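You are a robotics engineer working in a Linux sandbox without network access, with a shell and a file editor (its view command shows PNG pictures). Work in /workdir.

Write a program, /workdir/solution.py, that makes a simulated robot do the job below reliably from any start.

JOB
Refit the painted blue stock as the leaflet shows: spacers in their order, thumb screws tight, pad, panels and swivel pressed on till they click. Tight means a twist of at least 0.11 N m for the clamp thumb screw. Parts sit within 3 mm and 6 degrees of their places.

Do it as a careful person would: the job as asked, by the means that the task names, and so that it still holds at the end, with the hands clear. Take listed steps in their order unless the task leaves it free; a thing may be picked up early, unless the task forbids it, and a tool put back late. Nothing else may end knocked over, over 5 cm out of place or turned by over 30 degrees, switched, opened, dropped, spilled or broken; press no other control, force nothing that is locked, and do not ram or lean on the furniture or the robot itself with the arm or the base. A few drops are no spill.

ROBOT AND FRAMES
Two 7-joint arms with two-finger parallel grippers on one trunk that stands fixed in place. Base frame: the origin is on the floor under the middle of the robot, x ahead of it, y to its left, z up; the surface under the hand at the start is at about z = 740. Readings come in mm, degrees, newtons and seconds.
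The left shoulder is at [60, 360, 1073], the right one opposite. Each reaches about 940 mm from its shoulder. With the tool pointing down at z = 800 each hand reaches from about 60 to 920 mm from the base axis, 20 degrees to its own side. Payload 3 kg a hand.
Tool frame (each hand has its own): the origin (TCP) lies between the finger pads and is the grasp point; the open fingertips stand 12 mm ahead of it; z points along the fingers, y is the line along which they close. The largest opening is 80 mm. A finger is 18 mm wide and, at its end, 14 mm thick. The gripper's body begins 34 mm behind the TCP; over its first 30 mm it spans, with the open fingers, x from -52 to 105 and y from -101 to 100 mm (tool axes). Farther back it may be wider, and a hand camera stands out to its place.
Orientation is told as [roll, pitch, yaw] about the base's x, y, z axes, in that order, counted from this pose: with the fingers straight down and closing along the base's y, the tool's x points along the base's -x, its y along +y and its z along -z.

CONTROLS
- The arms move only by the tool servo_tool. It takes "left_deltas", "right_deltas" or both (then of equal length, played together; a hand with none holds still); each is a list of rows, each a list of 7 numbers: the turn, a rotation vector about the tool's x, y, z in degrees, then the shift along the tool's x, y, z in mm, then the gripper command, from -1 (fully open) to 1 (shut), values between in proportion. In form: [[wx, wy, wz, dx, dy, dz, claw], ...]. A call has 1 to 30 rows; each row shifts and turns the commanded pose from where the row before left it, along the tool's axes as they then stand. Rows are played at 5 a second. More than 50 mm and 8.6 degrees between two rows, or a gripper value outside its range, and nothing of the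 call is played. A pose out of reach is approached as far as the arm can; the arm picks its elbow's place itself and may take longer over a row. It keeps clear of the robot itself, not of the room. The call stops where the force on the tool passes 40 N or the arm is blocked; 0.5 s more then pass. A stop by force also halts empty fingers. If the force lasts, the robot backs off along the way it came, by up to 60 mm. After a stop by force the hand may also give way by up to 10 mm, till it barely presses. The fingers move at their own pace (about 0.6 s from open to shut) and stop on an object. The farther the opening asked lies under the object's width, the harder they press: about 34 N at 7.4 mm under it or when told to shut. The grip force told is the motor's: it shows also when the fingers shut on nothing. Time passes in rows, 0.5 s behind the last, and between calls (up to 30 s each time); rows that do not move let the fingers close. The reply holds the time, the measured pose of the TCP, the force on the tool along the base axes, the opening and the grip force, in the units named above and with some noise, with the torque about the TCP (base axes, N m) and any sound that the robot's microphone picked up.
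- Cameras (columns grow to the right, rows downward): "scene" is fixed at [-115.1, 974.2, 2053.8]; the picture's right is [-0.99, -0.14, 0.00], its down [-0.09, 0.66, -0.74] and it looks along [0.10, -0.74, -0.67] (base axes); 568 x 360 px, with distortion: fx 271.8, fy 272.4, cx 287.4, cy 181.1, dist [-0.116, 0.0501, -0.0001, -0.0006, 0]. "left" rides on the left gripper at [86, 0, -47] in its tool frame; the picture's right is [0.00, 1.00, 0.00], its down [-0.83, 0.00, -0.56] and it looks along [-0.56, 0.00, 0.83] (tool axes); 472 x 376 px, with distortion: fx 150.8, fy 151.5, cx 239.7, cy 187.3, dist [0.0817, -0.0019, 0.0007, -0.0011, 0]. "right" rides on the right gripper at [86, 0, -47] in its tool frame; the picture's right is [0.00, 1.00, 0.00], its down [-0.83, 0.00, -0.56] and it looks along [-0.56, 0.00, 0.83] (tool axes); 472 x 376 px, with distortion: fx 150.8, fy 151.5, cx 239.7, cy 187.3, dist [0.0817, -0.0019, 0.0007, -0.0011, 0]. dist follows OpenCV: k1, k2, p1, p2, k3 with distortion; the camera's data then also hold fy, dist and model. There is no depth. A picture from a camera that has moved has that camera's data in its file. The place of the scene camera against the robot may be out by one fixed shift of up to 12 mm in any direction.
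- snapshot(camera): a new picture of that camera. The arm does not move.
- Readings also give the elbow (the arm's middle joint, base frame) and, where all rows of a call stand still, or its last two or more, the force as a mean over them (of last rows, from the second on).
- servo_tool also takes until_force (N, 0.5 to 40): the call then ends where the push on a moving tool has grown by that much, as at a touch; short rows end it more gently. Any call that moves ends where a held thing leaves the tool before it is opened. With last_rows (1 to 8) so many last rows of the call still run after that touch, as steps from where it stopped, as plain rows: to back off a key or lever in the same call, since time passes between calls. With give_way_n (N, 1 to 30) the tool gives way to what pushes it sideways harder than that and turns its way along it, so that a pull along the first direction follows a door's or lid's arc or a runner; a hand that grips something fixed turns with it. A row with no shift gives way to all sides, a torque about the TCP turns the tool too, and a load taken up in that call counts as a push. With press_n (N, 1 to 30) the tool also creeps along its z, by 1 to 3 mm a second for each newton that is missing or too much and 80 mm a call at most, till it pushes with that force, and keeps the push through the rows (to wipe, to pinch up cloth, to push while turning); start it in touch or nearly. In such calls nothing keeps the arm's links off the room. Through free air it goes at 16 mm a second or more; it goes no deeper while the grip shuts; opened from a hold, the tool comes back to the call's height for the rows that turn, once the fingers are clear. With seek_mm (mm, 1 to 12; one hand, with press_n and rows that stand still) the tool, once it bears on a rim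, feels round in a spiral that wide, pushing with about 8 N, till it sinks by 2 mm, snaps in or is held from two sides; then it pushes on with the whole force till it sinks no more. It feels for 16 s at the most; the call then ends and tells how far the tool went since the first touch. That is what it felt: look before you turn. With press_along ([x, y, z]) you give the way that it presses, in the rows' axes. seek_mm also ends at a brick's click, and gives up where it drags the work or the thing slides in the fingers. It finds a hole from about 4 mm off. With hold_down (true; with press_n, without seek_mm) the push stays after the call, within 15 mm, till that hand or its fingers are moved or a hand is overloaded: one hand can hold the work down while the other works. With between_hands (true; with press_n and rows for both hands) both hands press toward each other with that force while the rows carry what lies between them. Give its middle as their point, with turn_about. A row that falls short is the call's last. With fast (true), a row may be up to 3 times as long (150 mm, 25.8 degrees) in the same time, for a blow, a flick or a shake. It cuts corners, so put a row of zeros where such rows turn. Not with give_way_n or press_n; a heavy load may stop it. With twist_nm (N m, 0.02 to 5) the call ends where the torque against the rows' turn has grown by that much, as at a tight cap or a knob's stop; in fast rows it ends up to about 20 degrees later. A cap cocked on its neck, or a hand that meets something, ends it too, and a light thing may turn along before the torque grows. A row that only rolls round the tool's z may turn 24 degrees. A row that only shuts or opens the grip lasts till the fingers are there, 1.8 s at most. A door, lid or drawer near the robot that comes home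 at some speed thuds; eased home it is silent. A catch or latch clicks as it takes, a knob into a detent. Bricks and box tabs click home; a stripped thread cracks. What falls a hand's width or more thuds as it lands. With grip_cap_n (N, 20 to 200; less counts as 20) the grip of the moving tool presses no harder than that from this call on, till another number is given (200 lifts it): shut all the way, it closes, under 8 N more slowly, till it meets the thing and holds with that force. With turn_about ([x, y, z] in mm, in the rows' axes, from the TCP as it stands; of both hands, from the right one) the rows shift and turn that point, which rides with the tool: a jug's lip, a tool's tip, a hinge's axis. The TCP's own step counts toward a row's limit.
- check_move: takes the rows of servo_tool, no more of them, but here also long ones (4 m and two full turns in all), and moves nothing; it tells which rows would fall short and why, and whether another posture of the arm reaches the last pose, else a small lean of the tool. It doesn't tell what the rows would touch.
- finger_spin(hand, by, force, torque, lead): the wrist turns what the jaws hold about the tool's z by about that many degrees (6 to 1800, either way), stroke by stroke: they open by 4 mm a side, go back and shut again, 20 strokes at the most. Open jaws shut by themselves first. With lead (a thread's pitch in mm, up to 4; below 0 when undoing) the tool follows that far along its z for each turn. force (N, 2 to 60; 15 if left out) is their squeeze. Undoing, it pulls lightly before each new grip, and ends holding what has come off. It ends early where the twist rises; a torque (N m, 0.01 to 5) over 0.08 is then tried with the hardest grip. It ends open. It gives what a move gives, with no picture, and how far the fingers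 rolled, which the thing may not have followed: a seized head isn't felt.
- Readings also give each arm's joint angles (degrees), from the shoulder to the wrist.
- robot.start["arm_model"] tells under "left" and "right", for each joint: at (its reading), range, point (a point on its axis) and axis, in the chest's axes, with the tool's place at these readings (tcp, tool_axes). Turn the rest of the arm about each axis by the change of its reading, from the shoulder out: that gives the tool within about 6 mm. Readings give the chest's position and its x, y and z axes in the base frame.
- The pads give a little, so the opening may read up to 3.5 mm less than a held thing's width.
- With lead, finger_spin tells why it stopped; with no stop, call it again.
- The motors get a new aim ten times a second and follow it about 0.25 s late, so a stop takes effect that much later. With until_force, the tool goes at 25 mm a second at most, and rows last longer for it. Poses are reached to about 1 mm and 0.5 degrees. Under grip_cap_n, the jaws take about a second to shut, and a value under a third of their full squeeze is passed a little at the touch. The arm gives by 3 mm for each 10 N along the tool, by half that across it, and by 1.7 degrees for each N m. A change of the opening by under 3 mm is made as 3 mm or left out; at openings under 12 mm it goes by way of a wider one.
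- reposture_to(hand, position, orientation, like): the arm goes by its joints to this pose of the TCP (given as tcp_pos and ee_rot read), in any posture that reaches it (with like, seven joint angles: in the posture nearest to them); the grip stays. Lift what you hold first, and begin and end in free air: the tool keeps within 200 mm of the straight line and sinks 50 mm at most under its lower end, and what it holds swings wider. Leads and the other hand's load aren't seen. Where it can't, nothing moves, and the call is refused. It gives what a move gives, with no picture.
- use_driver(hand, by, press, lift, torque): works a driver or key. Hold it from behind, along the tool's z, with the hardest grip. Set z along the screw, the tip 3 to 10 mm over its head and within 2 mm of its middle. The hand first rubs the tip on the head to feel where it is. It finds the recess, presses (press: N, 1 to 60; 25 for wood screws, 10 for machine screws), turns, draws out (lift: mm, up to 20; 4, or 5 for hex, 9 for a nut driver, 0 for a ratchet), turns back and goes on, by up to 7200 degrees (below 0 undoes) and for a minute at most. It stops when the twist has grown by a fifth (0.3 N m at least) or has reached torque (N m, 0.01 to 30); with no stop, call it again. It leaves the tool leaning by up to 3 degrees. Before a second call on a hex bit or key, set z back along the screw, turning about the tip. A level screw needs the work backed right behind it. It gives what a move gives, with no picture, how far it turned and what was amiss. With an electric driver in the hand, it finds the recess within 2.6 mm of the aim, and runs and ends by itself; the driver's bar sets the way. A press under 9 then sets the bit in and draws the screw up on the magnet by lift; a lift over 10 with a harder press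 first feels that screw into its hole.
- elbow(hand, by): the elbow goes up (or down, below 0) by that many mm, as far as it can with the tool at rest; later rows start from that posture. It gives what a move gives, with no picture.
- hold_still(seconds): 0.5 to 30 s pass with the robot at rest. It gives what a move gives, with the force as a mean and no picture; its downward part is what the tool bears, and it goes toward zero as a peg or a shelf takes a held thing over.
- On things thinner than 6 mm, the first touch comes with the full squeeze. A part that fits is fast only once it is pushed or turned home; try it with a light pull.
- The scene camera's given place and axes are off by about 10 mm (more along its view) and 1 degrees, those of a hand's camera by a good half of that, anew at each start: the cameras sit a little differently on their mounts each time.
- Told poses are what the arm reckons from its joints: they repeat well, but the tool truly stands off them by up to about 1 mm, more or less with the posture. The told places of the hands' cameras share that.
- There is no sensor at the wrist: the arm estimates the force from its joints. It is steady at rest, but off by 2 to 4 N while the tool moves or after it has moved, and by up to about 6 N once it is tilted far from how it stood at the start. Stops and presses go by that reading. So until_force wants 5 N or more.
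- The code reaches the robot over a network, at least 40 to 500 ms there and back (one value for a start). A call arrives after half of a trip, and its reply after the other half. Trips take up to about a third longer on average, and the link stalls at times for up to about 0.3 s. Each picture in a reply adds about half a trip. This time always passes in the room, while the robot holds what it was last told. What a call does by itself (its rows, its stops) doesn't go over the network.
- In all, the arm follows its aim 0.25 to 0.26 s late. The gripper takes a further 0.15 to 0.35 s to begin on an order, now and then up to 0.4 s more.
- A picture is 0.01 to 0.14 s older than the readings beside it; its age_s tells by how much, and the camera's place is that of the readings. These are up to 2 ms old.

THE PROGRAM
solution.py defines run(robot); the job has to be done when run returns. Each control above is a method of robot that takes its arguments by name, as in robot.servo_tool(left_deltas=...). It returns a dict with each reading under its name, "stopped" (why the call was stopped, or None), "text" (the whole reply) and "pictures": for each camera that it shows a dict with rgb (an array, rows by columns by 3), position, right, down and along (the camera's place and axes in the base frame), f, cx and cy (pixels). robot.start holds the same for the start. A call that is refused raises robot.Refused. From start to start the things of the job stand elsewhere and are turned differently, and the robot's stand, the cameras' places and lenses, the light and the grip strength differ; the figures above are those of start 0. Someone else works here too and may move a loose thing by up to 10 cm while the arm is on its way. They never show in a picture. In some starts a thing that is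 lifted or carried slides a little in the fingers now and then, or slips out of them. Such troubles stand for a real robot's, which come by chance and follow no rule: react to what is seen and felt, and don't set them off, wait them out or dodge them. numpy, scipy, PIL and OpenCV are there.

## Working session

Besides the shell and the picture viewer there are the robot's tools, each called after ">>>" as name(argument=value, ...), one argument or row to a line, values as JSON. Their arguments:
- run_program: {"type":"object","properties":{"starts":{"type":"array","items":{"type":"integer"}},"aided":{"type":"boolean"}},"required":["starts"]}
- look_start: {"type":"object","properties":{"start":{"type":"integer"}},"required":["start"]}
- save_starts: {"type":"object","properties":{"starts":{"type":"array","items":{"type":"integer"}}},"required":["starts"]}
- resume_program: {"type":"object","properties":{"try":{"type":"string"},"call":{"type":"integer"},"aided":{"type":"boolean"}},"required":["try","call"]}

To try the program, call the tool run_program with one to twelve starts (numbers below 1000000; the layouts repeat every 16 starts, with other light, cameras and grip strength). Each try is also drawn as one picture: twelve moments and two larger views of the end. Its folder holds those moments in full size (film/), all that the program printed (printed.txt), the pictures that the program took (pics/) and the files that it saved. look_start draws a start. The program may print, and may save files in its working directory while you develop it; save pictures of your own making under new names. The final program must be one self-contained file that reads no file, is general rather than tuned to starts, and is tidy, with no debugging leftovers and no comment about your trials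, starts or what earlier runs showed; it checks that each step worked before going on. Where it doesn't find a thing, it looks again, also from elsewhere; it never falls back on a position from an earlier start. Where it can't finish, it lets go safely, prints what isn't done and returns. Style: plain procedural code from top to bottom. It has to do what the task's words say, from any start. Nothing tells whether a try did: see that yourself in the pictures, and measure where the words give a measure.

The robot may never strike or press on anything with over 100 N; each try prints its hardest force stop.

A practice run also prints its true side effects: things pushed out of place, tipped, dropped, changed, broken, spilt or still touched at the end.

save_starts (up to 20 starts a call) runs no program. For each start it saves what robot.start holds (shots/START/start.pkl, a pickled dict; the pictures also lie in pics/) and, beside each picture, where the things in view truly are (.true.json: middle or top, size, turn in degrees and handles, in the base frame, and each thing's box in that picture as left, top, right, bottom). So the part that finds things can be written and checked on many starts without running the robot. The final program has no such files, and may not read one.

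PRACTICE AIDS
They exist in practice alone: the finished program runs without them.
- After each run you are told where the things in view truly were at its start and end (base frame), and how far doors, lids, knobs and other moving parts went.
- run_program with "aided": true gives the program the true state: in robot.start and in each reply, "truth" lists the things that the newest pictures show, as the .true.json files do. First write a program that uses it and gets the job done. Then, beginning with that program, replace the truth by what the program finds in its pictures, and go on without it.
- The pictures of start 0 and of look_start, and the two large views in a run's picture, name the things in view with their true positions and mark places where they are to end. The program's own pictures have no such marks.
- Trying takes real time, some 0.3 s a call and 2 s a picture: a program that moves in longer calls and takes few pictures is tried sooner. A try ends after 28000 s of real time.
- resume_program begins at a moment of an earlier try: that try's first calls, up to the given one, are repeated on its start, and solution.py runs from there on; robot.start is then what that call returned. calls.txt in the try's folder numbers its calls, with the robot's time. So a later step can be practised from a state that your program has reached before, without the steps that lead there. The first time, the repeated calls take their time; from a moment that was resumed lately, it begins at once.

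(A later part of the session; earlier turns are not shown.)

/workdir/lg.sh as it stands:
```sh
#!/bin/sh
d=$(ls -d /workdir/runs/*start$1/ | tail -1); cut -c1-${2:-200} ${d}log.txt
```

```bash
cd /workdir && ls && wc -l src/*.py dev/trace.py && ./lg.sh 3 220
```

```text
crop.py
dev
ed.py
last.sh
lg.sh
mk.sh
mkall.sh
mont.py
pics
runs
shots
show_truth.py
solution.py
src
src_v1
start0
v
   73 src/a_head.py
  131 src/b_motion.py
  175 src/c_vision.py
  137 src/d_shapes.py
  199 src/e_scene.py
  261 src/f_plan.py
  186 src/g_look.py
  117 src/h_handle.py
  220 src/i_seat.py
   87 src/j_run.py
   88 dev/trace.py
 1674 total
  29    30 calibrated right [-1.7 -0.7 -9.1  0.3 -0.2 -0.1] [130.3 122.9 110.5]
  29    30    stock [  0.   0. 785.] yaw -0.1 err [ 0.1 -1.4 -0. ] yaw 0.0
  59    65 calibrated left [ 5.2 -0.4 -1.   0.2  0.4 -0.2] [134.8 124.7 111.1]
  59    65    stock [  0.   0. 785.] yaw -0.1 err [ 0.4  0.4 -0. ] yaw 0.0
  59    65   survey
  88    96    leaflet [ 166. -108.    0.] 2.9 score 0.58
  88    96    far cheek rest score 0.64 at [-172.3 -425.7  771.8] yaw -79.9 tilt 3.1 | err [-0.5 -0.9  1.6] true yaw -170.0 tilt 0 pics [15]
  88    96    far carbon panel score 0.17 at [128.7  58.  746.8] yaw 1.2 tilt 28.5 | err [-0.   1.2 -0.7] true yaw -87.0 tilt 29 pics [15]
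  88    96    far rubber panel score 0.76 at [-64.3 324.5 760.8] yaw 127.1 tilt 5.1 | err [0.1 1.  0.9] true yaw -144.0 tilt 0 pics [15]
  88    96    far first thumb screw score 0.67 at [-162.2   10.2  764.2] yaw -96.7 tilt 88.4 pics [15]
  88    96    far first thumb screw score 0.15 at [169.2  61.9 755.1] yaw 46.7 tilt 96.3 pics [15]
  88    96    far first thumb screw score 0.34 at [128.7 143.2 753.5] yaw 179.9 tilt 64.7 pics [15]
  88    96    far second thumb screw score 0.15 at [169.2  61.9 755.1] yaw 46.7 tilt 96.3 pics [15]
  88    96    far second thumb screw score 0.34 at [128.7 143.2 753.5] yaw 179.9 tilt 64.7 pics [15]
  88    96 PART white spacer real 52
 100   115    stock [ -0.4  -1.7 784.6] yaw -0.1 err [ 0.1 -1.3 -0.4] yaw 0.0
 112   125    fit white spacer score 0.28 at [   9.5 -407.2  771.9] yaw -0.1 tilt 3.5 | err [0.  0.2 0.9] true yaw 0.0 tilt 90 pics [25]
 113   125   pick right white spacer cost 10.0 lean [ 3.5 -0.2] yaw -0 at [ 0.  0. 20.] cant 0
 122   136    picked w 7.2
 127   145      feel right [ -0.  -0. -14.] went 7.5 at [   1.1 -216.9  791.7] F [0.  1.1 0.4] stop
 128   146      press right 12 at [   2.2 -216.6  791.6] F [-2.4 -0.7 12.6]
 132   152      feel right [ 0.  11.5  0. ] went 12.1 at [   1.1 -202.5  805.1] F [ 2.2 -0.1  1.1] 
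 133   154      feel right [ 0.1 22.   0. ] went 18.5 at [   1.3 -184.   805. ] F [ 0.4 -5.8  0.7] 
 139   164 TROUBLE <run_path>.Trouble: the right hand met something on its way down ['f', 'refit', 'drive_home', 'push_plate', 'reach_behind', 'lower']
 141   167   survey
 143   167       heard: thud, thud
 171   194    leaflet [ 166. -108.    0.] 4.4 score 0.62
 171   194    MISSING ['cheek rest', 'white spacer', 'rubber panel', 'first thumb screw']
 171   194    far cheek rest score 0.55 at [ -87.3 -497.7  767.2] yaw -53.5 tilt 4.9 | err [ 0.6 -4.6 -2.3] true yaw -145.0 tilt 0 pics [29]
 171   194    far cheek rest score 0.27 at [-101.9 -161.   784.4] yaw 43.7 tilt 2.5 | err [-10.2 368.5  13.6] true yaw -145.0 tilt 0 pics [29]
 171   194    far white spacer score 0.22 at [169.6 -64.  763.5] yaw 93.5 tilt 2.4 | err [179.9 142.  -33.5] true yaw 51.0 tilt 93 pics [29]
 171   194    far white spacer score 0.21 at [ 174.9 -151.8  763.3] yaw 93.0 tilt 4.4 | err [185.   54.3 -33.7] true yaw 51.0 tilt 93 pics [29]
 171   194    far white spacer score 0.20 at [ 173.6 -118.   762.8] yaw 93.2 tilt 3.0 | err [183.7  88.1 -34.2] true yaw 51.0 tilt 93 pics [29]
 171   194    far white spacer score 0.26 at [ 183.2 -254.2  763.3] yaw 93.8 tilt 1.4 | err [193.  -48.2 -33.7] true yaw 51.0 tilt 93 pics [29]
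 171   194    far rubber panel score 0.24 at [ 134.  -438.9  759.3] yaw 25.6 tilt 33.9 pics [29]
 171   194    far rubber panel score 0.26 at [ 133.8 -438.8  762.2] yaw 27.7 tilt 50.3 pics [29]
 171   194    far first thumb screw score 0.17 at [  96.4 -462.9  776.9] yaw -50.6 tilt 54.3 pics [29]
 171   194 PART white spacer real 98
 184   216 TROUBLE <run_path>.Trouble: the stock is not where it was ['f', 'refit', 'look_at_seat', 'f', 'refit_stock']
 186   218   survey
 215   243    leaflet [162. -20.   0.] 4.4 score 0.44
 215   243 PART white spacer real 115
 228   255 TROUBLE <run_path>.Trouble: the stock is not where it was ['f', 'refit', 'look_at_seat', 'f', 'refit_stock']
 230   258   survey
 259   283    leaflet [162. -16.   0.] 4.4 score 0.44
 259   283 PART white spacer real 131
 272   296 TROUBLE <run_path>.Trouble: the stock is not where it was ['f', 'refit', 'look_at_seat', 'f', 'refit_stock']
 274   298   survey
 303   324    leaflet [162. -20.   0.] 4.4 score 0.44
 303   324 PART white spacer real 148
 317   340 TROUBLE <run_path>.Trouble: the stock is not where it was ['f', 'refit', 'look_at_seat', 'f', 'refit_stock']
 319   342   survey
 348   367    leaflet [162. -20.   0.] 4.4 score 0.44
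 348   367 PART white spacer real 164
 361   380 TROUBLE <run_path>.Trouble: the stock is not where it was ['f', 'refit', 'look_at_seat', 'f', 'refit_stock']
 363   382   survey
 392   408    leaflet [162. -24.   0.] 4.4 score 0.44
 393   411 END real 182
```

```bash
cd /workdir && cat src/a_head.py src/b_motion.py src/c_vision.py
```

```text
"""Refits the blue butt stock: spacers, pad, cheek rest, thumb screws, panels and swivel.

Lengths are in mm. A pose is a pair (position, rotation matrix). The bench frame has the axes of
the stock and its origin on the floor under the place where the stock is first found.
"""
import itertools
import math

import cv2
import numpy as np
from scipy.spatial.transform import Rotation

X, Y, Z = np.eye(3)
DOWN = np.diag([-1.0, 1.0, -1.0])
HANDS = ("left", "right")
SIDE = {"left": 1.0, "right": -1.0}
S = {}


class Trouble(Exception):
    """A step did not work; it may be tried again."""


# ---------------------------------------------------------------- geometry

def vec(*values):
    return np.array(values, float)


def unit(v):
    return v / np.linalg.norm(v)


def turn(vector):
    """Rotation matrix of a rotation vector given in degrees."""
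    return Rotation.from_rotvec(np.radians(vector)).as_matrix()


def angle_of(R):
    return np.degrees(Rotation.from_matrix(R).as_rotvec())


def heading(v):
    return math.degrees(math.atan2(v[1], v[0]))


def wrap(angle):
    return (angle + 180.0) % 360.0 - 180.0


def upright(yaw=0.0, roll=0.0, pitch=0.0):
    """Tool pointing down with this yaw, then leant about the x and the y axis."""
    return turn(vec(roll, pitch, 0)) @ turn(yaw * Z) @ DOWN


def lean_and_yaw(R):
    """Splits a tool rotation into a lean (rotation vector) and a yaw."""
    axis = np.cross(-Z, R[:, 2])
    size = np.linalg.norm(axis)
    lean = axis / max(size, 1e-9) * math.degrees(math.atan2(size, -R[2, 2]))
    return lean, heading((turn(-lean) @ R @ DOWN)[:, 0])


def at(pose, points):
    return pose[0] + np.asarray(points, float) @ pose[1].T


def chain(a, b):
    return at(a, b[0]), a[1] @ b[1]


def inverse(pose):
    return -pose[1].T @ pose[0], pose[1].T


# ---------------------------------------------------------------- moving the arms

STIFFNESS = 2.2


def call(name, **arguments):
    S["reply"] = getattr(S["robot"], name)(**arguments)
    S["clicks"] += any(line.startswith("heard") and ("snap" in line or "click" in line)
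                       for line in S["reply"]["text"].split("\n"))
    return S["reply"]


def tool(hand):
    reply = S["reply"]
    R = Rotation.from_euler("xyz", reply[hand + "_ee_rot"], degrees=True).as_matrix()
    return np.array(reply[hand + "_tcp_pos"], float), R @ DOWN


def force(hand):
    return np.array(S["reply"][hand + "_ft_force"], float)


def opening(hand):
    return S["reply"][hand + "_grip_width"]


def other(hand):
    return HANDS[hand == "left"]


def take_pose_as_aim(hand):
    S["command"][hand] = S["aim"][hand] = tool(hand)


def row(hand, spin=(0, 0, 0), shift=(0, 0, 0)):
    return [*map(float, spin), *map(float, shift), float(np.clip(1 - S["jaws"][hand] / 40, -1, 1))]


def rows_between(hand, start, end, step, spin=8.0):
    whole = angle_of(start[1].T @ end[1])
    count = max(1, math.ceil(max(np.linalg.norm(end[0] - start[0]) / step, np.linalg.norm(whole) / spin)))
    shift = (end[0] - start[0]) / count
    return [row(hand, whole / count, (start[1] @ turn(whole * i / count)).T @ shift) for i in range(count)]


def move(hand, p, R=None, jaws=None, step=45.0, guard=None, rest=0, via=()):
    """Moves along straight lines; with guard it ends at a touch. Returns whether it was stopped."""
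    start = S["command"][hand]
    p = np.asarray(p, float)
    R = S["aim"][hand][1] if R is None else R
    if jaws is not None:
        S["jaws"][hand] = jaws
    poses = [start, *via, (p, R)]
    rows = [r for a, b in zip(poses, poses[1:]) for r in rows_between(hand, a, b, step)] + [row(hand)] * rest
    extra = {"until_force": guard} if guard else {}
    for first in range(0, len(rows), 30):
        stopped = call("servo_tool", **{hand + "_deltas": rows[first:first + 30]}, **extra)["stopped"]
        if stopped:
            break
    now = tool(hand)
    if stopped:
        way = p - start[0]
        gentle = guard and "changed by" in stopped and not via and np.linalg.norm(angle_of(start[1].T @ R)) < 1.5
        reached = start[0] + way * ((now[0] - start[0]) @ way) / max(way @ way, 1e-9)
        S["command"][hand] = (reached, R) if gentle else now
        S["aim"][hand] = (S["command"][hand][0], R if gentle else now[1])
        return True
    miss, twist = now[0] - p, angle_of(R.T @ now[1])
    far = np.linalg.norm(miss) > 1.5 or np.linalg.norm(twist) > 1.5
    share = 1.0 if far else 0.5
    S["command"][hand] = (p + share * miss, R @ turn(share * twist))
    S["aim"][hand] = (p, R)
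    return False


def shift(hand, by, **options):
    return move(hand, S["aim"][hand][0] + by, **options)


def settle(hand, p, R=None, **options):
    """Moves, then corrects the small miss that is left. Returns whether it was stopped."""
    stopped = move(hand, p, R, **options)
    for _ in range(4):
        now = tool(hand)
        twist = np.linalg.norm(angle_of(S["aim"][hand][1].T @ now[1]))
        if stopped or (np.abs(now[0] - p).max() < 0.45 and twist < 0.35):
            break
        stopped = move(hand, p, guard=options.get("guard"))
    return stopped


def feel(hand, by, limit=5.0, step=1.5):
    """Creeps on until a touch. Returns how far the tool went."""
    start = tool(hand)[0]
    shift(hand, by, step=step, guard=limit)
    return (tool(hand)[0] - start) @ unit(by)


def press(hand, way, newtons, **options):
    R = S["aim"][hand][1]
    call("servo_tool", **{hand + "_deltas": [row(hand)] * 3}, press_n=newtons,
         press_along=[float(v) for v in R.T @ way], **options)
    S["aim"][hand] = (tool(hand)[0], R)
    S["command"][hand] = (tool(hand)[0] + way * newtons / STIFFNESS, R)


def shift_both(left, right, step=3.0):
    count = max(1, math.ceil(max(np.linalg.norm(left), np.linalg.norm(right)) / step))
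    rows = {}
    for hand, by in zip(HANDS, (left, right)):
        p, R = S["command"][hand]
        rows[hand + "_deltas"] = [row(hand, shift=R.T @ by / count)] * count + [row(hand)] * 2
        S["command"][hand] = S["aim"][hand] = (p + by, R)
    if call("servo_tool", **rows)["stopped"]:
        raise Trouble("the two hands were stopped")


def grip(hand, jaws):
    S["jaws"][hand] = jaws
    call("servo_tool", **{hand + "_deltas": [row(hand)]})
    return opening(hand)


def check_grip(hand):
    if hand in S["held"]:
        name, _, width, _ = S["held"][hand]
        if "left the tool" in (S["reply"]["stopped"] or "") or abs(opening(hand) - width) > 3:
            S["held"][hand][2] = math.inf
            raise Trouble("the %s has slipped" % name)


# ---------------------------------------------------------------- pictures and silhouette fitting

def view_of(picture, camera, **more):
    """Bundles a picture with what is needed to project into it."""
    u, _, vt = np.linalg.svd(np.array([picture["right"], picture["down"], picture["along"]], float).T)
    return dict(camera=camera, told=(np.array(picture["position"], float), u @ vt), maps={},
                rgb=cv2.GaussianBlur(np.asarray(picture["rgb"], np.float32), (0, 0), 0.6), dist=picture["dist"],
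                f=vec(picture["f"], picture["fy"]), middle=vec(picture["cx"], picture["cy"]), **more)


def snap(hand):
    picture = S["robot"].snapshot(camera=hand)["pictures"][hand]
    return view_of(picture, hand, tool=tool(hand), jaws=opening(hand))


def eye(view, change=0.0):
    """Pose of the camera with the correction of its mount."""
    mount = S["mount"][view["camera"]] + change
    return chain(view["told"], (mount[:3], turn(mount[3:])))


def pixels(view, local):
    """Pixel places of points given in the camera's axes."""
    flat = local[..., :2] / np.maximum(local[..., 2:], 1.0)
    x, y = flat[..., 0], flat[..., 1]
    k1, k2, p1, p2 = view["dist"][:4]
    r2 = np.minimum(x * x + y * y, 6.0)
    gain = 1 + k1 * r2 + k2 * r2 * r2
    bent = [x * gain + 2 * p1 * x * y + p2 * (r2 + 2 * x * x), y * gain + p1 * (r2 + 2 * y * y) + 2 * p2 * x * y]
    return np.stack(bent, -1) * view["f"] + view["middle"]


def project(view, points):
    return pixels(view, at(inverse(eye(view)), points))


def sample(image, uv, outside=0.0):
    uv = np.clip(uv, -50, 2000).astype(np.float32).reshape(-1, uv.shape[-2], 2)
    return cv2.remap(image, uv, None, cv2.INTER_LINEAR, borderValue=outside)


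def tint(view, mixes):
    """One-channel picture in which a thing of this colour is bright."""
    if mixes not in view["maps"]:
        colours, table = view["rgb"] / S["white"][view["camera"]], np.array(mixes)
        view["maps"][mixes] = (colours @ table[:, :3].T + table[:, 3]).min(2).astype(np.float32)
    return view["maps"][mixes]


def along_edges(view, corners, seen_from, spacing=3.0):
    """Evenly spaced points on a closed polygon, with the edge that each lies on."""
    following = np.roll(corners, -1, 0)
    uv = np.clip(pixels(view, at(seen_from, corners)), -300, 800)
    ends = np.concatenate([[0], np.cumsum(np.linalg.norm(np.roll(uv, -1, 0) - uv, axis=1))])
    steps = np.linspace(0, ends[-1], max(8, int(ends[-1] / spacing)), endpoint=False)
    edge = np.clip(np.searchsorted(ends, steps, "right") - 1, 0, len(corners) - 1)
    share = (steps - ends[edge]) / np.maximum(np.diff(ends)[edge], 1e-9)
    way = following[edge] - corners[edge]
    return corners[edge] + share[:, None] * way, way


def hull_of(view, piece, seen_from):
    """Points on the silhouette of a convex piece, with their edge directions."""
    local = at(seen_from, piece)
    flat = local[:, :2] / np.maximum(local[:, 2:], 1.0)
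    order = cv2.convexHull(flat.astype(np.float32), returnPoints=False)[:, 0]
    return along_edges(view, piece[order], seen_from)


def paint(view, mask, pieces, pose):
    seen_from = chain(inverse(eye(view)), pose)
    for piece in pieces:
        if at(seen_from, piece)[:, 2].max() > 5:
            uv = pixels(view, at(seen_from, hull_of(view, piece, seen_from)[0]))
            cv2.fillPoly(mask, [np.round(np.clip(uv, -3000, 3000) * 8).astype(np.int32)], 1, shift=3)
    return mask


def covered(view, things=()):
    """Mask of what the hand's own fingers and the given (shape, pose) pairs hide."""
    if "fingers" not in view["maps"]:
        mask = np.zeros(view["rgb"].shape[:2], np.uint8)
        if "tool" in view:
            paint(view, mask, finger_pieces(view["jaws"]), view["tool"])
            mask[GRIPPER_ROW:] = 1
        view["maps"]["fingers"] = mask
    mask = view["maps"]["fingers"].copy()
    for shape, pose in things:
        paint(view, mask, shape["pieces"], pose)
    return cv2.dilate(mask, np.ones((5, 5), np.uint8))


def contour(view, shape, pose, hidden):
    """Visible silhouette points in the shape's axes, their pixels and their outward normals."""
    seen_from = chain(inverse(eye(view)), pose)
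    own = np.zeros_like(hidden)
    if "outline" in shape:
        points, ways = along_edges(view, shape["outline"], seen_from)
        sight = points - inverse(seen_from)[0]
        sight /= np.linalg.norm(sight, axis=1, keepdims=True)
        facing_away = (np.cross(Z, ways) * sight).sum(1) / np.linalg.norm(ways, axis=1) > 0.03
        points, ways = points[facing_away], ways[facing_away]
    else:
        points, ways = map(np.concatenate, zip(*(hull_of(view, piece, seen_from) for piece in shape["pieces"])))
        paint(view, own, shape["pieces"], pose)
    local = at(seen_from, points)
    uv = pixels(view, local)
    tangent = pixels(view, at(seen_from, points + 0.01 * ways)) - uv
    normal = tangent[:, ::-1] * vec(1, -1) / np.maximum(np.linalg.norm(tangent, axis=1, keepdims=True), 1e-9)
    if not len(uv):
        return points, uv, normal
    free = (sample(hidden, uv + 2 * normal, 1)[0] + sample(hidden, uv - 2 * normal, 1)[0] == 0) & (local[:, 2] > 15)
    free &= sample(own, uv + 2 * normal)[0] == 0
    return points[free], uv[free], normal[free]


def find_edges(image, uv, normal, reach):
    """Offset and strength of the steepest fall of brightness along each normal."""
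    steps = np.arange(-math.ceil(2 * reach) - 3, math.ceil(2 * reach) + 4) * 0.5
    line = uv[:, None] + steps[:, None] * normal[:, None]
    side = normal[:, None, ::-1] * vec(1, -1)
    profile = sum(sample(image, line + k * side, np.nan) for k in (-1, 0, 1)) / 3
    fall = np.nan_to_num(profile[:, :-4] - profile[:, 4:])
    steps, inner = steps[3:-3], fall[:, 1:-1]
    peak = (inner >= fall[:, :-2]) & (inner > fall[:, 2:])
    best = np.argmax(inner * peak * np.exp(-0.5 * (steps / reach) ** 2), axis=1)
    rows = np.arange(len(uv))
    before, top, after = (fall[rows, best + k] for k in range(3))
    fine = 0.25 * (before - after) / np.minimum(before - 2 * top + after, -1e-6)
    return steps[best] + np.clip(fine, -0.5, 0.5), np.maximum(top, 0) * peak[rows, best]


def nudged(pose, change):
    return pose[0] + change[:3], turn(change[3:6]) @ pose[1]


def fit(shape, pose, views, masks, play, reaches=(6, 4, 2.5, 1.5, 1.5), mount_play=0.0):
    """Moves a shape until its silhouette lies on the edges in the views.

    play holds the expected errors of the pose (shift, then turn, along the base axes); with
    mount_play the camera's mount is corrected as well. Returns the pose and the share of the
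    silhouette that found an edge.
    """
    play = np.concatenate([play, [0.3], mount_play * vec(1, 1, 1, 0.12, 0.12, 0.12)])
    loose = np.flatnonzero(play)
    total, support = np.zeros(13), 0.0
    for reach in reaches:
        slopes, misses, weights = [], [], []
        for view, mask in zip(views, masks):
            points, uv, normal = contour(view, shape, pose, mask)
            if len(points) < 4:
                continue
            offset, strength = find_edges(tint(view, shape["tint"]), uv, normal, reach)
            local = at(inverse(eye(view)), at(pose, points))
            slope = np.stack([((pixels(view, local + 0.05 * axis) - uv) * normal).sum(1) for axis in (X, Y, Z)], 1) / 0.05
            world = slope @ eye(view)[1].T
            slopes.append(np.hstack([world, np.radians(np.cross(points @ pose[1].T, world)), np.ones((len(uv), 1)),
                                     -slope, np.radians(np.cross(slope, local))]))
            misses.append(offset - total[6])
            weights.append(np.clip(strength / shape["contrast"], 0, 1) ** 2)
        if not slopes:
            return pose, 0.0
        slopes, misses, weights = np.vstack(slopes)[:, loose], np.concatenate(misses), np.concatenate(weights)
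        change = np.zeros(13)
        for scale in (reach, reach / 2, reach / 4, reach / 4):
            trust = weights / (1 + ((misses - slopes @ change[loose]) / scale) ** 2)
            normal_matrix = slopes.T @ (slopes * trust[:, None]) + np.diag(play[loose] ** -2.0)
            change[loose] = np.linalg.solve(normal_matrix, slopes.T @ (trust * misses) - total[loose] / play[loose] ** 2)
        pose, total = nudged(pose, change), total + change
        if mount_play:
            S["mount"][views[0]["camera"]] = S["mount"][views[0]["camera"]] + change[7:]
        support = np.mean(np.sqrt(weights) * np.exp(-0.5 * ((misses - slopes @ change[loose]) / 0.7) ** 2))
    return pose, support
```

```bash
cd /workdir && cat src/d_shapes.py src/e_scene.py
```

```text
# ---------------------------------------------------------------- shapes
# A part's axes are those of the stock once the part is seated. Its "tint" is the least of some mixes of
# red, green, blue and a constant, the colours taken against the board's beige; in it the part is bright.
# A grip is a closing axis, a place for the TCP, the width there and a cost.

def box(x, y, z):
    return np.array([(a, b, c) for a in x for b in y for c in z], float)


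def skin(x, y, z, spacing):
    """Points on the faces of a box."""
    grids = [np.linspace(low, high, math.ceil((high - low) / spacing) + 1) for low, high in (x, y, z)]
    points = box(*grids)
    return points[(np.isin(points[:, 0], x) | np.isin(points[:, 1], y) | np.isin(points[:, 2], z))]


def slab(length, width, radius, layers):
    """Convex body over a rounded rectangle; layers are pairs of height and inset."""
    arc = np.radians(np.linspace(0, 90, 5))
    return np.vstack([np.c_[sx * (length / 2 - radius + (radius - inset) * np.cos(arc)),
                            sy * (width / 2 - radius + (radius - inset) * np.sin(arc)), np.full(5, z)]
                      for z, inset in layers for sx in (-1, 1) for sy in (-1, 1)])


def rod(start, end, radius):
    start, end = vec(*start), vec(*end)
    way = unit(end - start)
    across = unit(np.cross(way, X if abs(way[0]) < 0.7 else Y))
    ring = [radius * turn(way * angle) @ across for angle in range(0, 360, 24)]
    return np.vstack([start + ring, end + ring])


def prism(corners, low, high):
    return np.array([(x, y, z) for x, y in corners for z in (low, high)], float)


def shape_of(pieces, tint, contrast=0.15, unseen=(), **more):
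    points = np.vstack([*pieces, *unseen])
    return dict(pieces=pieces, tint=tint, contrast=contrast, points=points,
                hull=skin(*zip(points.min(0), points.max(0)), 9), **more)


TABLE, BOARD, AXIS, TOP = 740.0, 752.0, 785.0, 804.0
COOL = ((-1.05, 0.0, 0.85, 0.0),)
DARK = ((-1.05, 0.0, 0.42, 0.21), (0.9, 0.0, -0.7, 0.03))
STEEL = ((-1.05, 0.0, 0.85, 0.0), (0.9, 0.0, -0.7, 0.1))
ON_EDGE = turn(90 * X)

OUTLINE = np.array([
    (68.4, -166.7), (-64.9, -166.9), (-64.8, -142.2), (-45.1, -138.8), (-45.1, -10.5), (-61.6, -6.9), (-60.3, 30.3),
    (-56.1, 33.7), (-25.2, 29.6), (-7.4, 40.7), (-4.9, 48.9), (-6.4, 64.9), (-12.5, 70.9), (-46.4, 85.1),
    (-67.3, 114.5), (-68.5, 166.6), (-36.2, 166.4), (-33.3, 137.7), (-6.3, 123.5), (56.1, 128.0), (61.7, 123.4),
    (59.1, 68.7), (47.5, 41.8)])
BUTT, COMB, ROD_TIPS, ROD_MIDDLE = -167.5, -45.7, -205.0, 1.8
STOCK = shape_of(
    [prism(OUTLINE[list(corners)], -19, 19) for corners in
     ((0, 1, 2, 3), (0, 3, 4, 8, 9, 22), (4, 5, 6, 7, 8), (9, 10, 11, 12, 18, 19, 20, 21, 22), (12, 13, 14, 17, 18),
      (14, 15, 16, 17))] + [rod((ROD_MIDDLE + x, BUTT, 0), (ROD_MIDDLE + x, ROD_TIPS, 0), 3) for x in (-37.5, 37.5)],
    COOL, 0.25, outline=np.c_[OUTLINE, np.full(len(OUTLINE), 18.5)])


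def plate(width, layers, tint, contrast, colour, seat, home):
    grips = [(Y, (x, 0, 20), width - 0.8, abs(x) / 3) for x in (0, -20, 20)]
    return shape_of([slab(134, 38.5, 15, layers) @ ON_EDGE], tint, contrast, kind="plate", colour=colour, grips=grips,
                    angles=(0, 0), spins=[], seat=(ROD_MIDDLE, seat, 0), clear=-25 * Y, thickness=width,
                    home=(9, home, 771.5))


def thumb_screw(y):
    pieces = [slab(25.6, 25.6, 12.8, ((-5.8, 0), (3.8, 0), (5.8, 2))),
              rod((0, 0, -6), (0, 0, -14), 6.2), rod((0, 0, -14), (0, 0, -30.8), 2.7)]
    return shape_of(pieces, DARK, kind="screw", colour="dark", angles=(-8, 53), seat=(-25.7, y, 35.7), clear=5.5 * Z,
                    grips=[(turn(yaw * Z) @ Y, (0, 0, 0), 25.5, 0) for yaw in range(0, 180, 30)],
                    spins=[turn(yaw * Z) for yaw in range(30, 360, 30)], rest=turn(-67 * Y))


SPACER = ((-3.8, 0), (3.8, 0))
SPACERS = ("white spacer", "grey spacer", "orange spacer")
SCREWS = ("first thumb screw", "second thumb screw")
PARTS = {
    SPACERS[0]: plate(8, SPACER, ((-0.4, 0.0, 0.9, 0.0),), 0.15, "white", BUTT - 4, -407),
    SPACERS[1]: plate(8, SPACER, COOL, 0.1, "grey", BUTT - 12, -302),
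    SPACERS[2]: plate(8, SPACER, ((1.05, -0.96, -0.25, 0.0),), 0.15, "orange", BUTT - 20, -354.5),
    "recoil pad": plate(25.5, ((-12.6, 3), (-8.6, 0), (12.6, 0)), DARK, 0.15, "dark", BUTT - 37, -460.5),
    "cheek rest": shape_of(
        [np.vstack([box((x,), (-59.5, 59.5), (-z, z)) for x, z in ((16, 17.7), (0, 17.7), (-12.3, 11.5), (-14.5, 2))]),
         rod((16, -39, 0), (63.3, -39, 0), 3.9), rod((16, 39, 0), (63.3, 39, 0), 3.9)],
        COOL, unseen=[box((0, 16), (-59, 59), (-19, 19))], kind="cheek", colour="blue", angles=(0, 0),
        grips=[(X, (0.75, y, 4), 30.6, abs(y) / 3) for y in (0, -15, 15)],
        spins=[], seat=(COMB - 16, -74.5, 0), clear=-35 * X),
    SCREWS[0]: thumb_screw(-35.5),
    SCREWS[1]: thumb_screw(-113.5),
    "rubber panel": shape_of(
        [slab(58, 38, 12, ((0, 3), (3, 0), (9, 0), (12.2, 3)))], DARK, unseen=[box((-20, 20), (-3, 3), (-8,))],
        kind="panel", colour="dark", thickness=12, angles=(-30, 30), grips=[(X, (0, 0, 12), 56.5, 0), (Y, (0, 0, 12), 37, 3)],
        spins=[turn(180 * Z)], seat=(24.0, 98.4, 19), clear=3.5 * Z),
    "carbon panel": shape_of(
        [slab(32, 110, 7.5, ((3.5, 0), (7.8, 0), (9.2, 1.5)))], DARK,
        unseen=[box((-3, 3), (-38, 38), (-8,)), box((-16, 16), (-55, 55), (0,))], kind="panel", colour="dark",
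        thickness=9, angles=(-23, 23), grips=[(X, (0, y, 11.5), 31, abs(y) / 6) for y in (0, -15, 15, -30, 30)],
        spins=[turn(180 * Z)], seat=(24.3, -47.5, 19), clear=3.5 * Z),
    "swivel": shape_of(
        [rod((0, 0, 5), (0, 0, 7.2), 7), rod((0, -14.5, 25), (0, 14.5, 25), 1.9)], STEEL, 0.1,
        unseen=[rod((0, 0, -15.5), (0, 0, 5), 5), box((-2, 2), (-19, 19), (12, 22))], kind="swivel", colour="grey",
        angles=(0, 0), grips=[(X, (0, 0, 8.5), 12.8, 0)], spins=[turn(180 * Z)], seat=(32.3, -144.4, 25.5), clear=0 * Z,
        home=(-157, 202.5, 779.5))}

WORK_BOARD = box((-200, 108), (-502, 356), (TABLE, BOARD))
FIXTURES = [box((-172, -142), (182, 337), (BOARD, 772)), box((-72, -21), (266, 288), (BOARD, 764)),
            box((43, 64), (227, 328), (BOARD, 764)), box((-111, -99), (-393, -291), (BOARD, 764))]
FIXTURES += [box((-36, 54), (y - 13, y + 13), (BOARD, 764)) for y in (-302, -354.5, -407)]
PEGS = [rod((x, y, BOARD), (x, y, 788), 7.5)
        for x, y in ((-70, 14), (-77, 152), (-53, 174), (34, 133), (70, 97), (73, -140))]
NEIGHBOUR = [box((14, 330), (376, 700), (TABLE, 753)), box((60, 330), (425, 700), (TABLE, 800)),
             box((200, 330), (385, 700), (TABLE, 920))]
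LEAFLET = [box((8 * i, 260), (-222, 222), (TABLE, TABLE + 11 * i + 6)) for i in range(25)]

GRIPPER_ROW = 335
CAMERA, SIGHT = vec(86, 0, -47), vec(-0.562, 0, 0.827)
FINGER = np.vstack([skin((-9, 9), (0, 14), (-3, 12.5), 4.7), skin((-10, 10), (0, 21), (-15, -9), 7),
                    skin((-13, 13), (0, 33), (-35, -25), 9)])
HAND_BODY = np.vstack([skin((-31, 31), (-101, 101), (-70, -34), 10), skin((-54, -25), (-17, 17), (-80, -45), 10),
                       skin((31, 108), (-18, 18), (-83, -33), 10), skin((-45, 45), (-90, 50), (-230, -110), 25)])


def finger_pieces(jaws):
    """The fingers as the hand's camera sees them."""
    tip = box((-9, 9), (0, 14), (-12, 12.5))
    link = np.vstack([box((-10, 10), (0, 17), (-8,)), box((-16, 16), (0, 45), (-35,))])
    return [(piece + Y * jaws / 2) * vec(1, side, 1) for piece in (tip, link) for side in (-1, 1)]


def hand_points(*openings):
    fingers = np.vstack([FINGER + Y * jaws / 2 for jaws in openings])
    return np.vstack([fingers, fingers * vec(1, -1, 1), HAND_BODY])


# ---------------------------------------------------------------- finding things in pictures

CORNER, EXTENT = vec(-330, -660), vec(780, 1280)
TABLE_FRONT, TABLE_END = -240.0, -578.0
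GOOD = 0.2


def bench(p, R=np.eye(3)):
    """Pose in the base frame of a pose in the bench frame."""
    return chain(S["bench"], (np.asarray(p, float), R))


def on_bench(points):
    return at(inverse(S["bench"]), points)


def seat(name):
    return chain(S["stock"], (vec(*PARTS[name]["seat"]), np.eye(3)))


def grid(height, cell):
    """Points of a level grid over the bench; its rows run along y."""
    rows, columns = np.indices((EXTENT[::-1] / cell).astype(int))
    return np.dstack([CORNER[0] + cell * columns, CORNER[1] + cell * rows, np.full(rows.shape, height)])


def floor_under(p):
    x, y, _ = on_bench(p)
    low, high = WORK_BOARD.min(0), WORK_BOARD.max(0)
    return BOARD if low[0] < x < high[0] and low[1] < y < high[1] else TABLE


def likeness(view, colour):
    """How much each pixel looks like this colour, from 0 to 1."""
    if colour not in view["maps"]:
        red, green, blue = np.moveaxis(view["rgb"] / S["white"][view["camera"]], -1, 0)
        warmth = (red - blue) / (red + blue + 0.1)
        ramps = {"blue": [(-warmth - 0.15) / 0.15],
                 "dark": [(0.9 - red) / 0.2, (0.01 - warmth) / 0.06, (warmth + 0.4) / 0.1],
                 "grey": [(0.0 - warmth) / 0.06, (warmth + 0.4) / 0.1, (1.3 - red) / 0.2],
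                 "white": [(blue - 0.9) / 0.2, (0.01 - warmth) / 0.04, (warmth + 0.3) / 0.1],
                 "paper": [(0.11 - warmth) / 0.08],
                 "orange": [((red - green) / (red + green + 0.1) - 0.17) / 0.08]}[colour]
        view["maps"][colour] = np.prod(np.clip(ramps, 0, 1), axis=0).astype(np.float32)
    return view["maps"][colour]


def laid_out(view, colour, plane, mask):
    """A colour's likeness on the points of a plane, and where the picture shows them."""
    uv = project(view, plane)
    seen = sample(mask, uv, 1) == 0
    return sample(likeness(view, colour), uv) * seen, seen


def match(image, pieces, turns, cell):
    """For each cell, the best agreement of the image with the pieces' footprint, and the index of its turn."""
    size = int((np.linalg.norm(np.vstack(pieces), axis=1).max() + 16) / cell)
    scores = []
    for R in turns:
        inside = np.zeros((2 * size + 1, 2 * size + 1), np.uint8)
        for piece in pieces:
            hull = cv2.convexHull(((piece @ R.T)[:, :2] / cell + size).astype(np.float32))
            cv2.fillConvexPoly(inside, np.round(hull * 8).astype(np.int32), 1, shift=3)
        distance = cv2.distanceTransform(1 - inside, cv2.DIST_L2, 3) * cell
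        ring = (distance > 6) & (distance < 15)
        kernel = (inside / inside.sum() - 0.8 * ring / ring.sum()).astype(np.float32)
        scores.append(cv2.filter2D(image.astype(np.float32), -1, kernel, borderType=cv2.BORDER_CONSTANT))
    return np.max(scores, 0), np.argmax(scores, 0)


def spot_stock(views):
    """Rough pose of the stock from pictures of the whole table, and how well it matched."""
    plane = grid(TOP - 8, 4.0) + 560 * X
    turns = [turn(yaw * Z) for yaw in range(-30, 31, 5)]
    best = (None, 0.0)
    for view in views:
        score, which = match(laid_out(view, "blue", plane, covered(view))[0], STOCK["pieces"][:-2], turns, 4.0)
        cell = np.unravel_index(score.argmax(), score.shape)
        if score[cell] > best[1]:
            best = (vec(*plane[cell][:2], AXIS), turns[which[cell]]), score[cell]
    return best


def board_colour(views):
    strip = at(S["bench"], box(np.arange(-195, -85, 5), np.arange(-490, 350, 5), (BOARD,)))
    colours = []
    for view in views:
        uv = project(view, strip)
        colours.append(sample(view["rgb"], uv)[0][sample(covered(view), uv, 1)[0] == 0])
    return np.median(np.vstack(colours), axis=0)


def spot_leaflet(views):
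    """Pose of the middle of the leaning leaflet's foot, and how well it matched."""
    plane = grid(TABLE, 4.0)
    paper, seen = np.sum([laid_out(view, "paper", at(S["bench"], plane), covered(view, standing()))
                          for view in views], axis=0)
    turns = [turn(yaw * Z) for yaw in np.arange(-27, 27.1, 1.5)]
    score, which = match(paper / np.maximum(seen, 1) * (plane[..., 0] > 116), [box((-4, 20), (-210, 210), (0,))], turns, 4.0)
    score *= (plane[..., 0] < 280) & (abs(plane[..., 1] + 50) < 220)
    cell = np.unravel_index(score.argmax(), score.shape)
    return bench(vec(plane[cell][0] - 12, plane[cell][1], 0), turns[which[cell]]), score[cell]


def on_stock(name, pose):
    """Whether a part in this pose is on its way into its seat, or in it."""
    x, y, z = at(inverse(seat(name)), pose[0])
    return {"plate": abs(x) < 6 and -36 < y < 4 and abs(z) < 6, "cheek": -42 < x < 4 and abs(y) < 5 and abs(z) < 8,
            }.get(PARTS[name]["kind"], math.hypot(x, y) < 4 and -4 < z < 9)


def standing(*left_out):
    """The stock, its pegs and all parts that lie somewhere, as (shape, pose) pairs."""
    parts = [(PARTS[name], pose) for name, pose in S["poses"].items() if name not in left_out]
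    return [(STOCK, S["stock"]), (dict(pieces=PEGS), S["bench"]), *parts]


def masks_for(name, pose, views):
    """What hides a part or could be taken for it. The stock does neither to a part that sits on its top."""
    things = standing(name)[int(pose[0][2] > TOP - 4):]
    return [covered(view, things) for view in views]


def resting_turns(name):
    """Ways in which a part may lie: the turns to match from above, and the tilts to try with each."""
    kind = PARTS[name]["kind"]
    if kind == "screw":
        return [np.eye(3)], [turn(yaw * Z) @ turn(80 * Y) for yaw in range(0, 360, 40)]
    tilts = {"cheek": [(0, 0, 0), (0, 0, 180)],
             "panel": [(0, 0, 0), (20, 0, 0), (-20, 0, 0), (0, 20, 0), (0, -20, 0)]}.get(kind, [(0, 0, 0)])
    return [turn(yaw * Z) for yaw in range(0, 180, 12)], [turn(vec(*tilt)) for tilt in tilts]


def candidates(name, views, count):
    """Likely poses of a part, from matching its footprint with each picture laid onto the bench."""
    shape, turns = PARTS[name], resting_turns(name)[0]
    plane = grid(765.0, 3.0)
    x, y = plane[..., 0], plane[..., 1]
    leaflet = at(inverse(S["leaflet"]), at(S["bench"], plane))
    bare = (x > TABLE_FRONT) & (y > TABLE_END) & (y < 480) & ((y < 415) | (x < 50)) & (x < 260)
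    bare &= (leaflet[..., 0] < 0) | (abs(leaflet[..., 1]) > 215)
    found = []
    for view in views:
        camera = on_bench(eye(view)[0])
        steep = np.linalg.norm(plane - camera, axis=2) < 1.5 * (camera[2] - 765) + 30
        image = laid_out(view, shape["colour"], at(S["bench"], plane), covered(view, standing(name)))[0] * bare
        score, which = match(image, shape["pieces"][:1], turns, 3.0)
        for cell in map(tuple, np.argwhere((score > 0.3) & (score == cv2.dilate(score, np.ones((11, 11), np.uint8))) & steep)):
            ray = plane[cell] - camera
            height = floor_under(at(S["bench"], plane[cell])) + (19 if shape["kind"] in ("cheek", "plate") else 12)
            found.append((score[cell], bench(camera + ray * (height - camera[2]) / ray[2], turns[which[cell]])))
    poses = []
    for _, pose in sorted(found, key=lambda entry: -entry[0]):
        if all(np.linalg.norm(pose[0] - known[0]) > 18 for known in poses):
            poses.append(pose)
    return poses[:count]


def agreement(shape, pose, views, masks):
    """Share of the silhouette that has the part's colour, less what spills over round it; None if it is hidden."""
    inside, around = [], []
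    for view, hidden in zip(views, masks):
        body = paint(view, np.zeros_like(hidden), shape["pieces"][:1], pose)
        whole = paint(view, body.copy(), shape["pieces"][1:], pose)
        ring = cv2.dilate(whole, np.ones((9, 9), np.uint8)) > cv2.dilate(whole, np.ones((5, 5), np.uint8))
        inside.append(likeness(view, shape["colour"])[(hidden == 0) & (body > 0)])
        around.append(likeness(view, shape["colour"])[(hidden == 0) & ring])
    inside, around = np.concatenate(inside), np.concatenate(around)
    return inside.mean() - 0.7 * around.mean() if min(len(inside), len(around)) > 30 else None


def supported(name, pose):
    """Whether a part could rest in this pose: neither sunk into the bench nor hanging in the air."""
    if on_stock(name, pose):
        return True
    points = at(pose, PARTS[name]["points"])
    sunk = max(floor_under(p) - p[2] for p in points[np.argsort(points[:, 2])[:8]])
    return sunk < 6 and clearance(widened(height_map(name), 4), pose, PARTS[name]["hull"]) < 5


def best_fit(name, guesses, views):
    """Fits a part from each guess. Returns the best pose and its score."""
    shape = PARTS[name]
    near = sorted(views, key=lambda view: np.linalg.norm(eye(view)[0] - guesses[0][0]))[:3]
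    masks = masks_for(name, guesses[0], near)
    play = vec(6, 6, 5, 15, 15, 15) if shape["kind"] in ("screw", "panel") else vec(6, 6, 2, 1.5, 1.5, 8)
    rough = sorted((fit(shape, guess, near, masks, play, (7, 5, 4, 2.5)) for guess in guesses), key=lambda r: -r[1])
    fine = [fit(shape, pose, near, masks, play, (3, 2, 1.5)) for pose, _ in rough[:3]]
    return max(((pose, support * (agreement(shape, pose, near, masks) or 0) * (1 if supported(name, pose) else 0.5))
                for pose, support in fine), key=lambda result: result[1])


def recognise(name, views, count=4):
    """The best pose for a part anywhere in these pictures, and its score."""
    tilts = resting_turns(name)[1]
    results = [best_fit(name, [(p, R @ tilt) for tilt in tilts], views) for p, R in candidates(name, views, count)]
    return max(results, key=lambda result: result[1], default=(None, 0.0))
```

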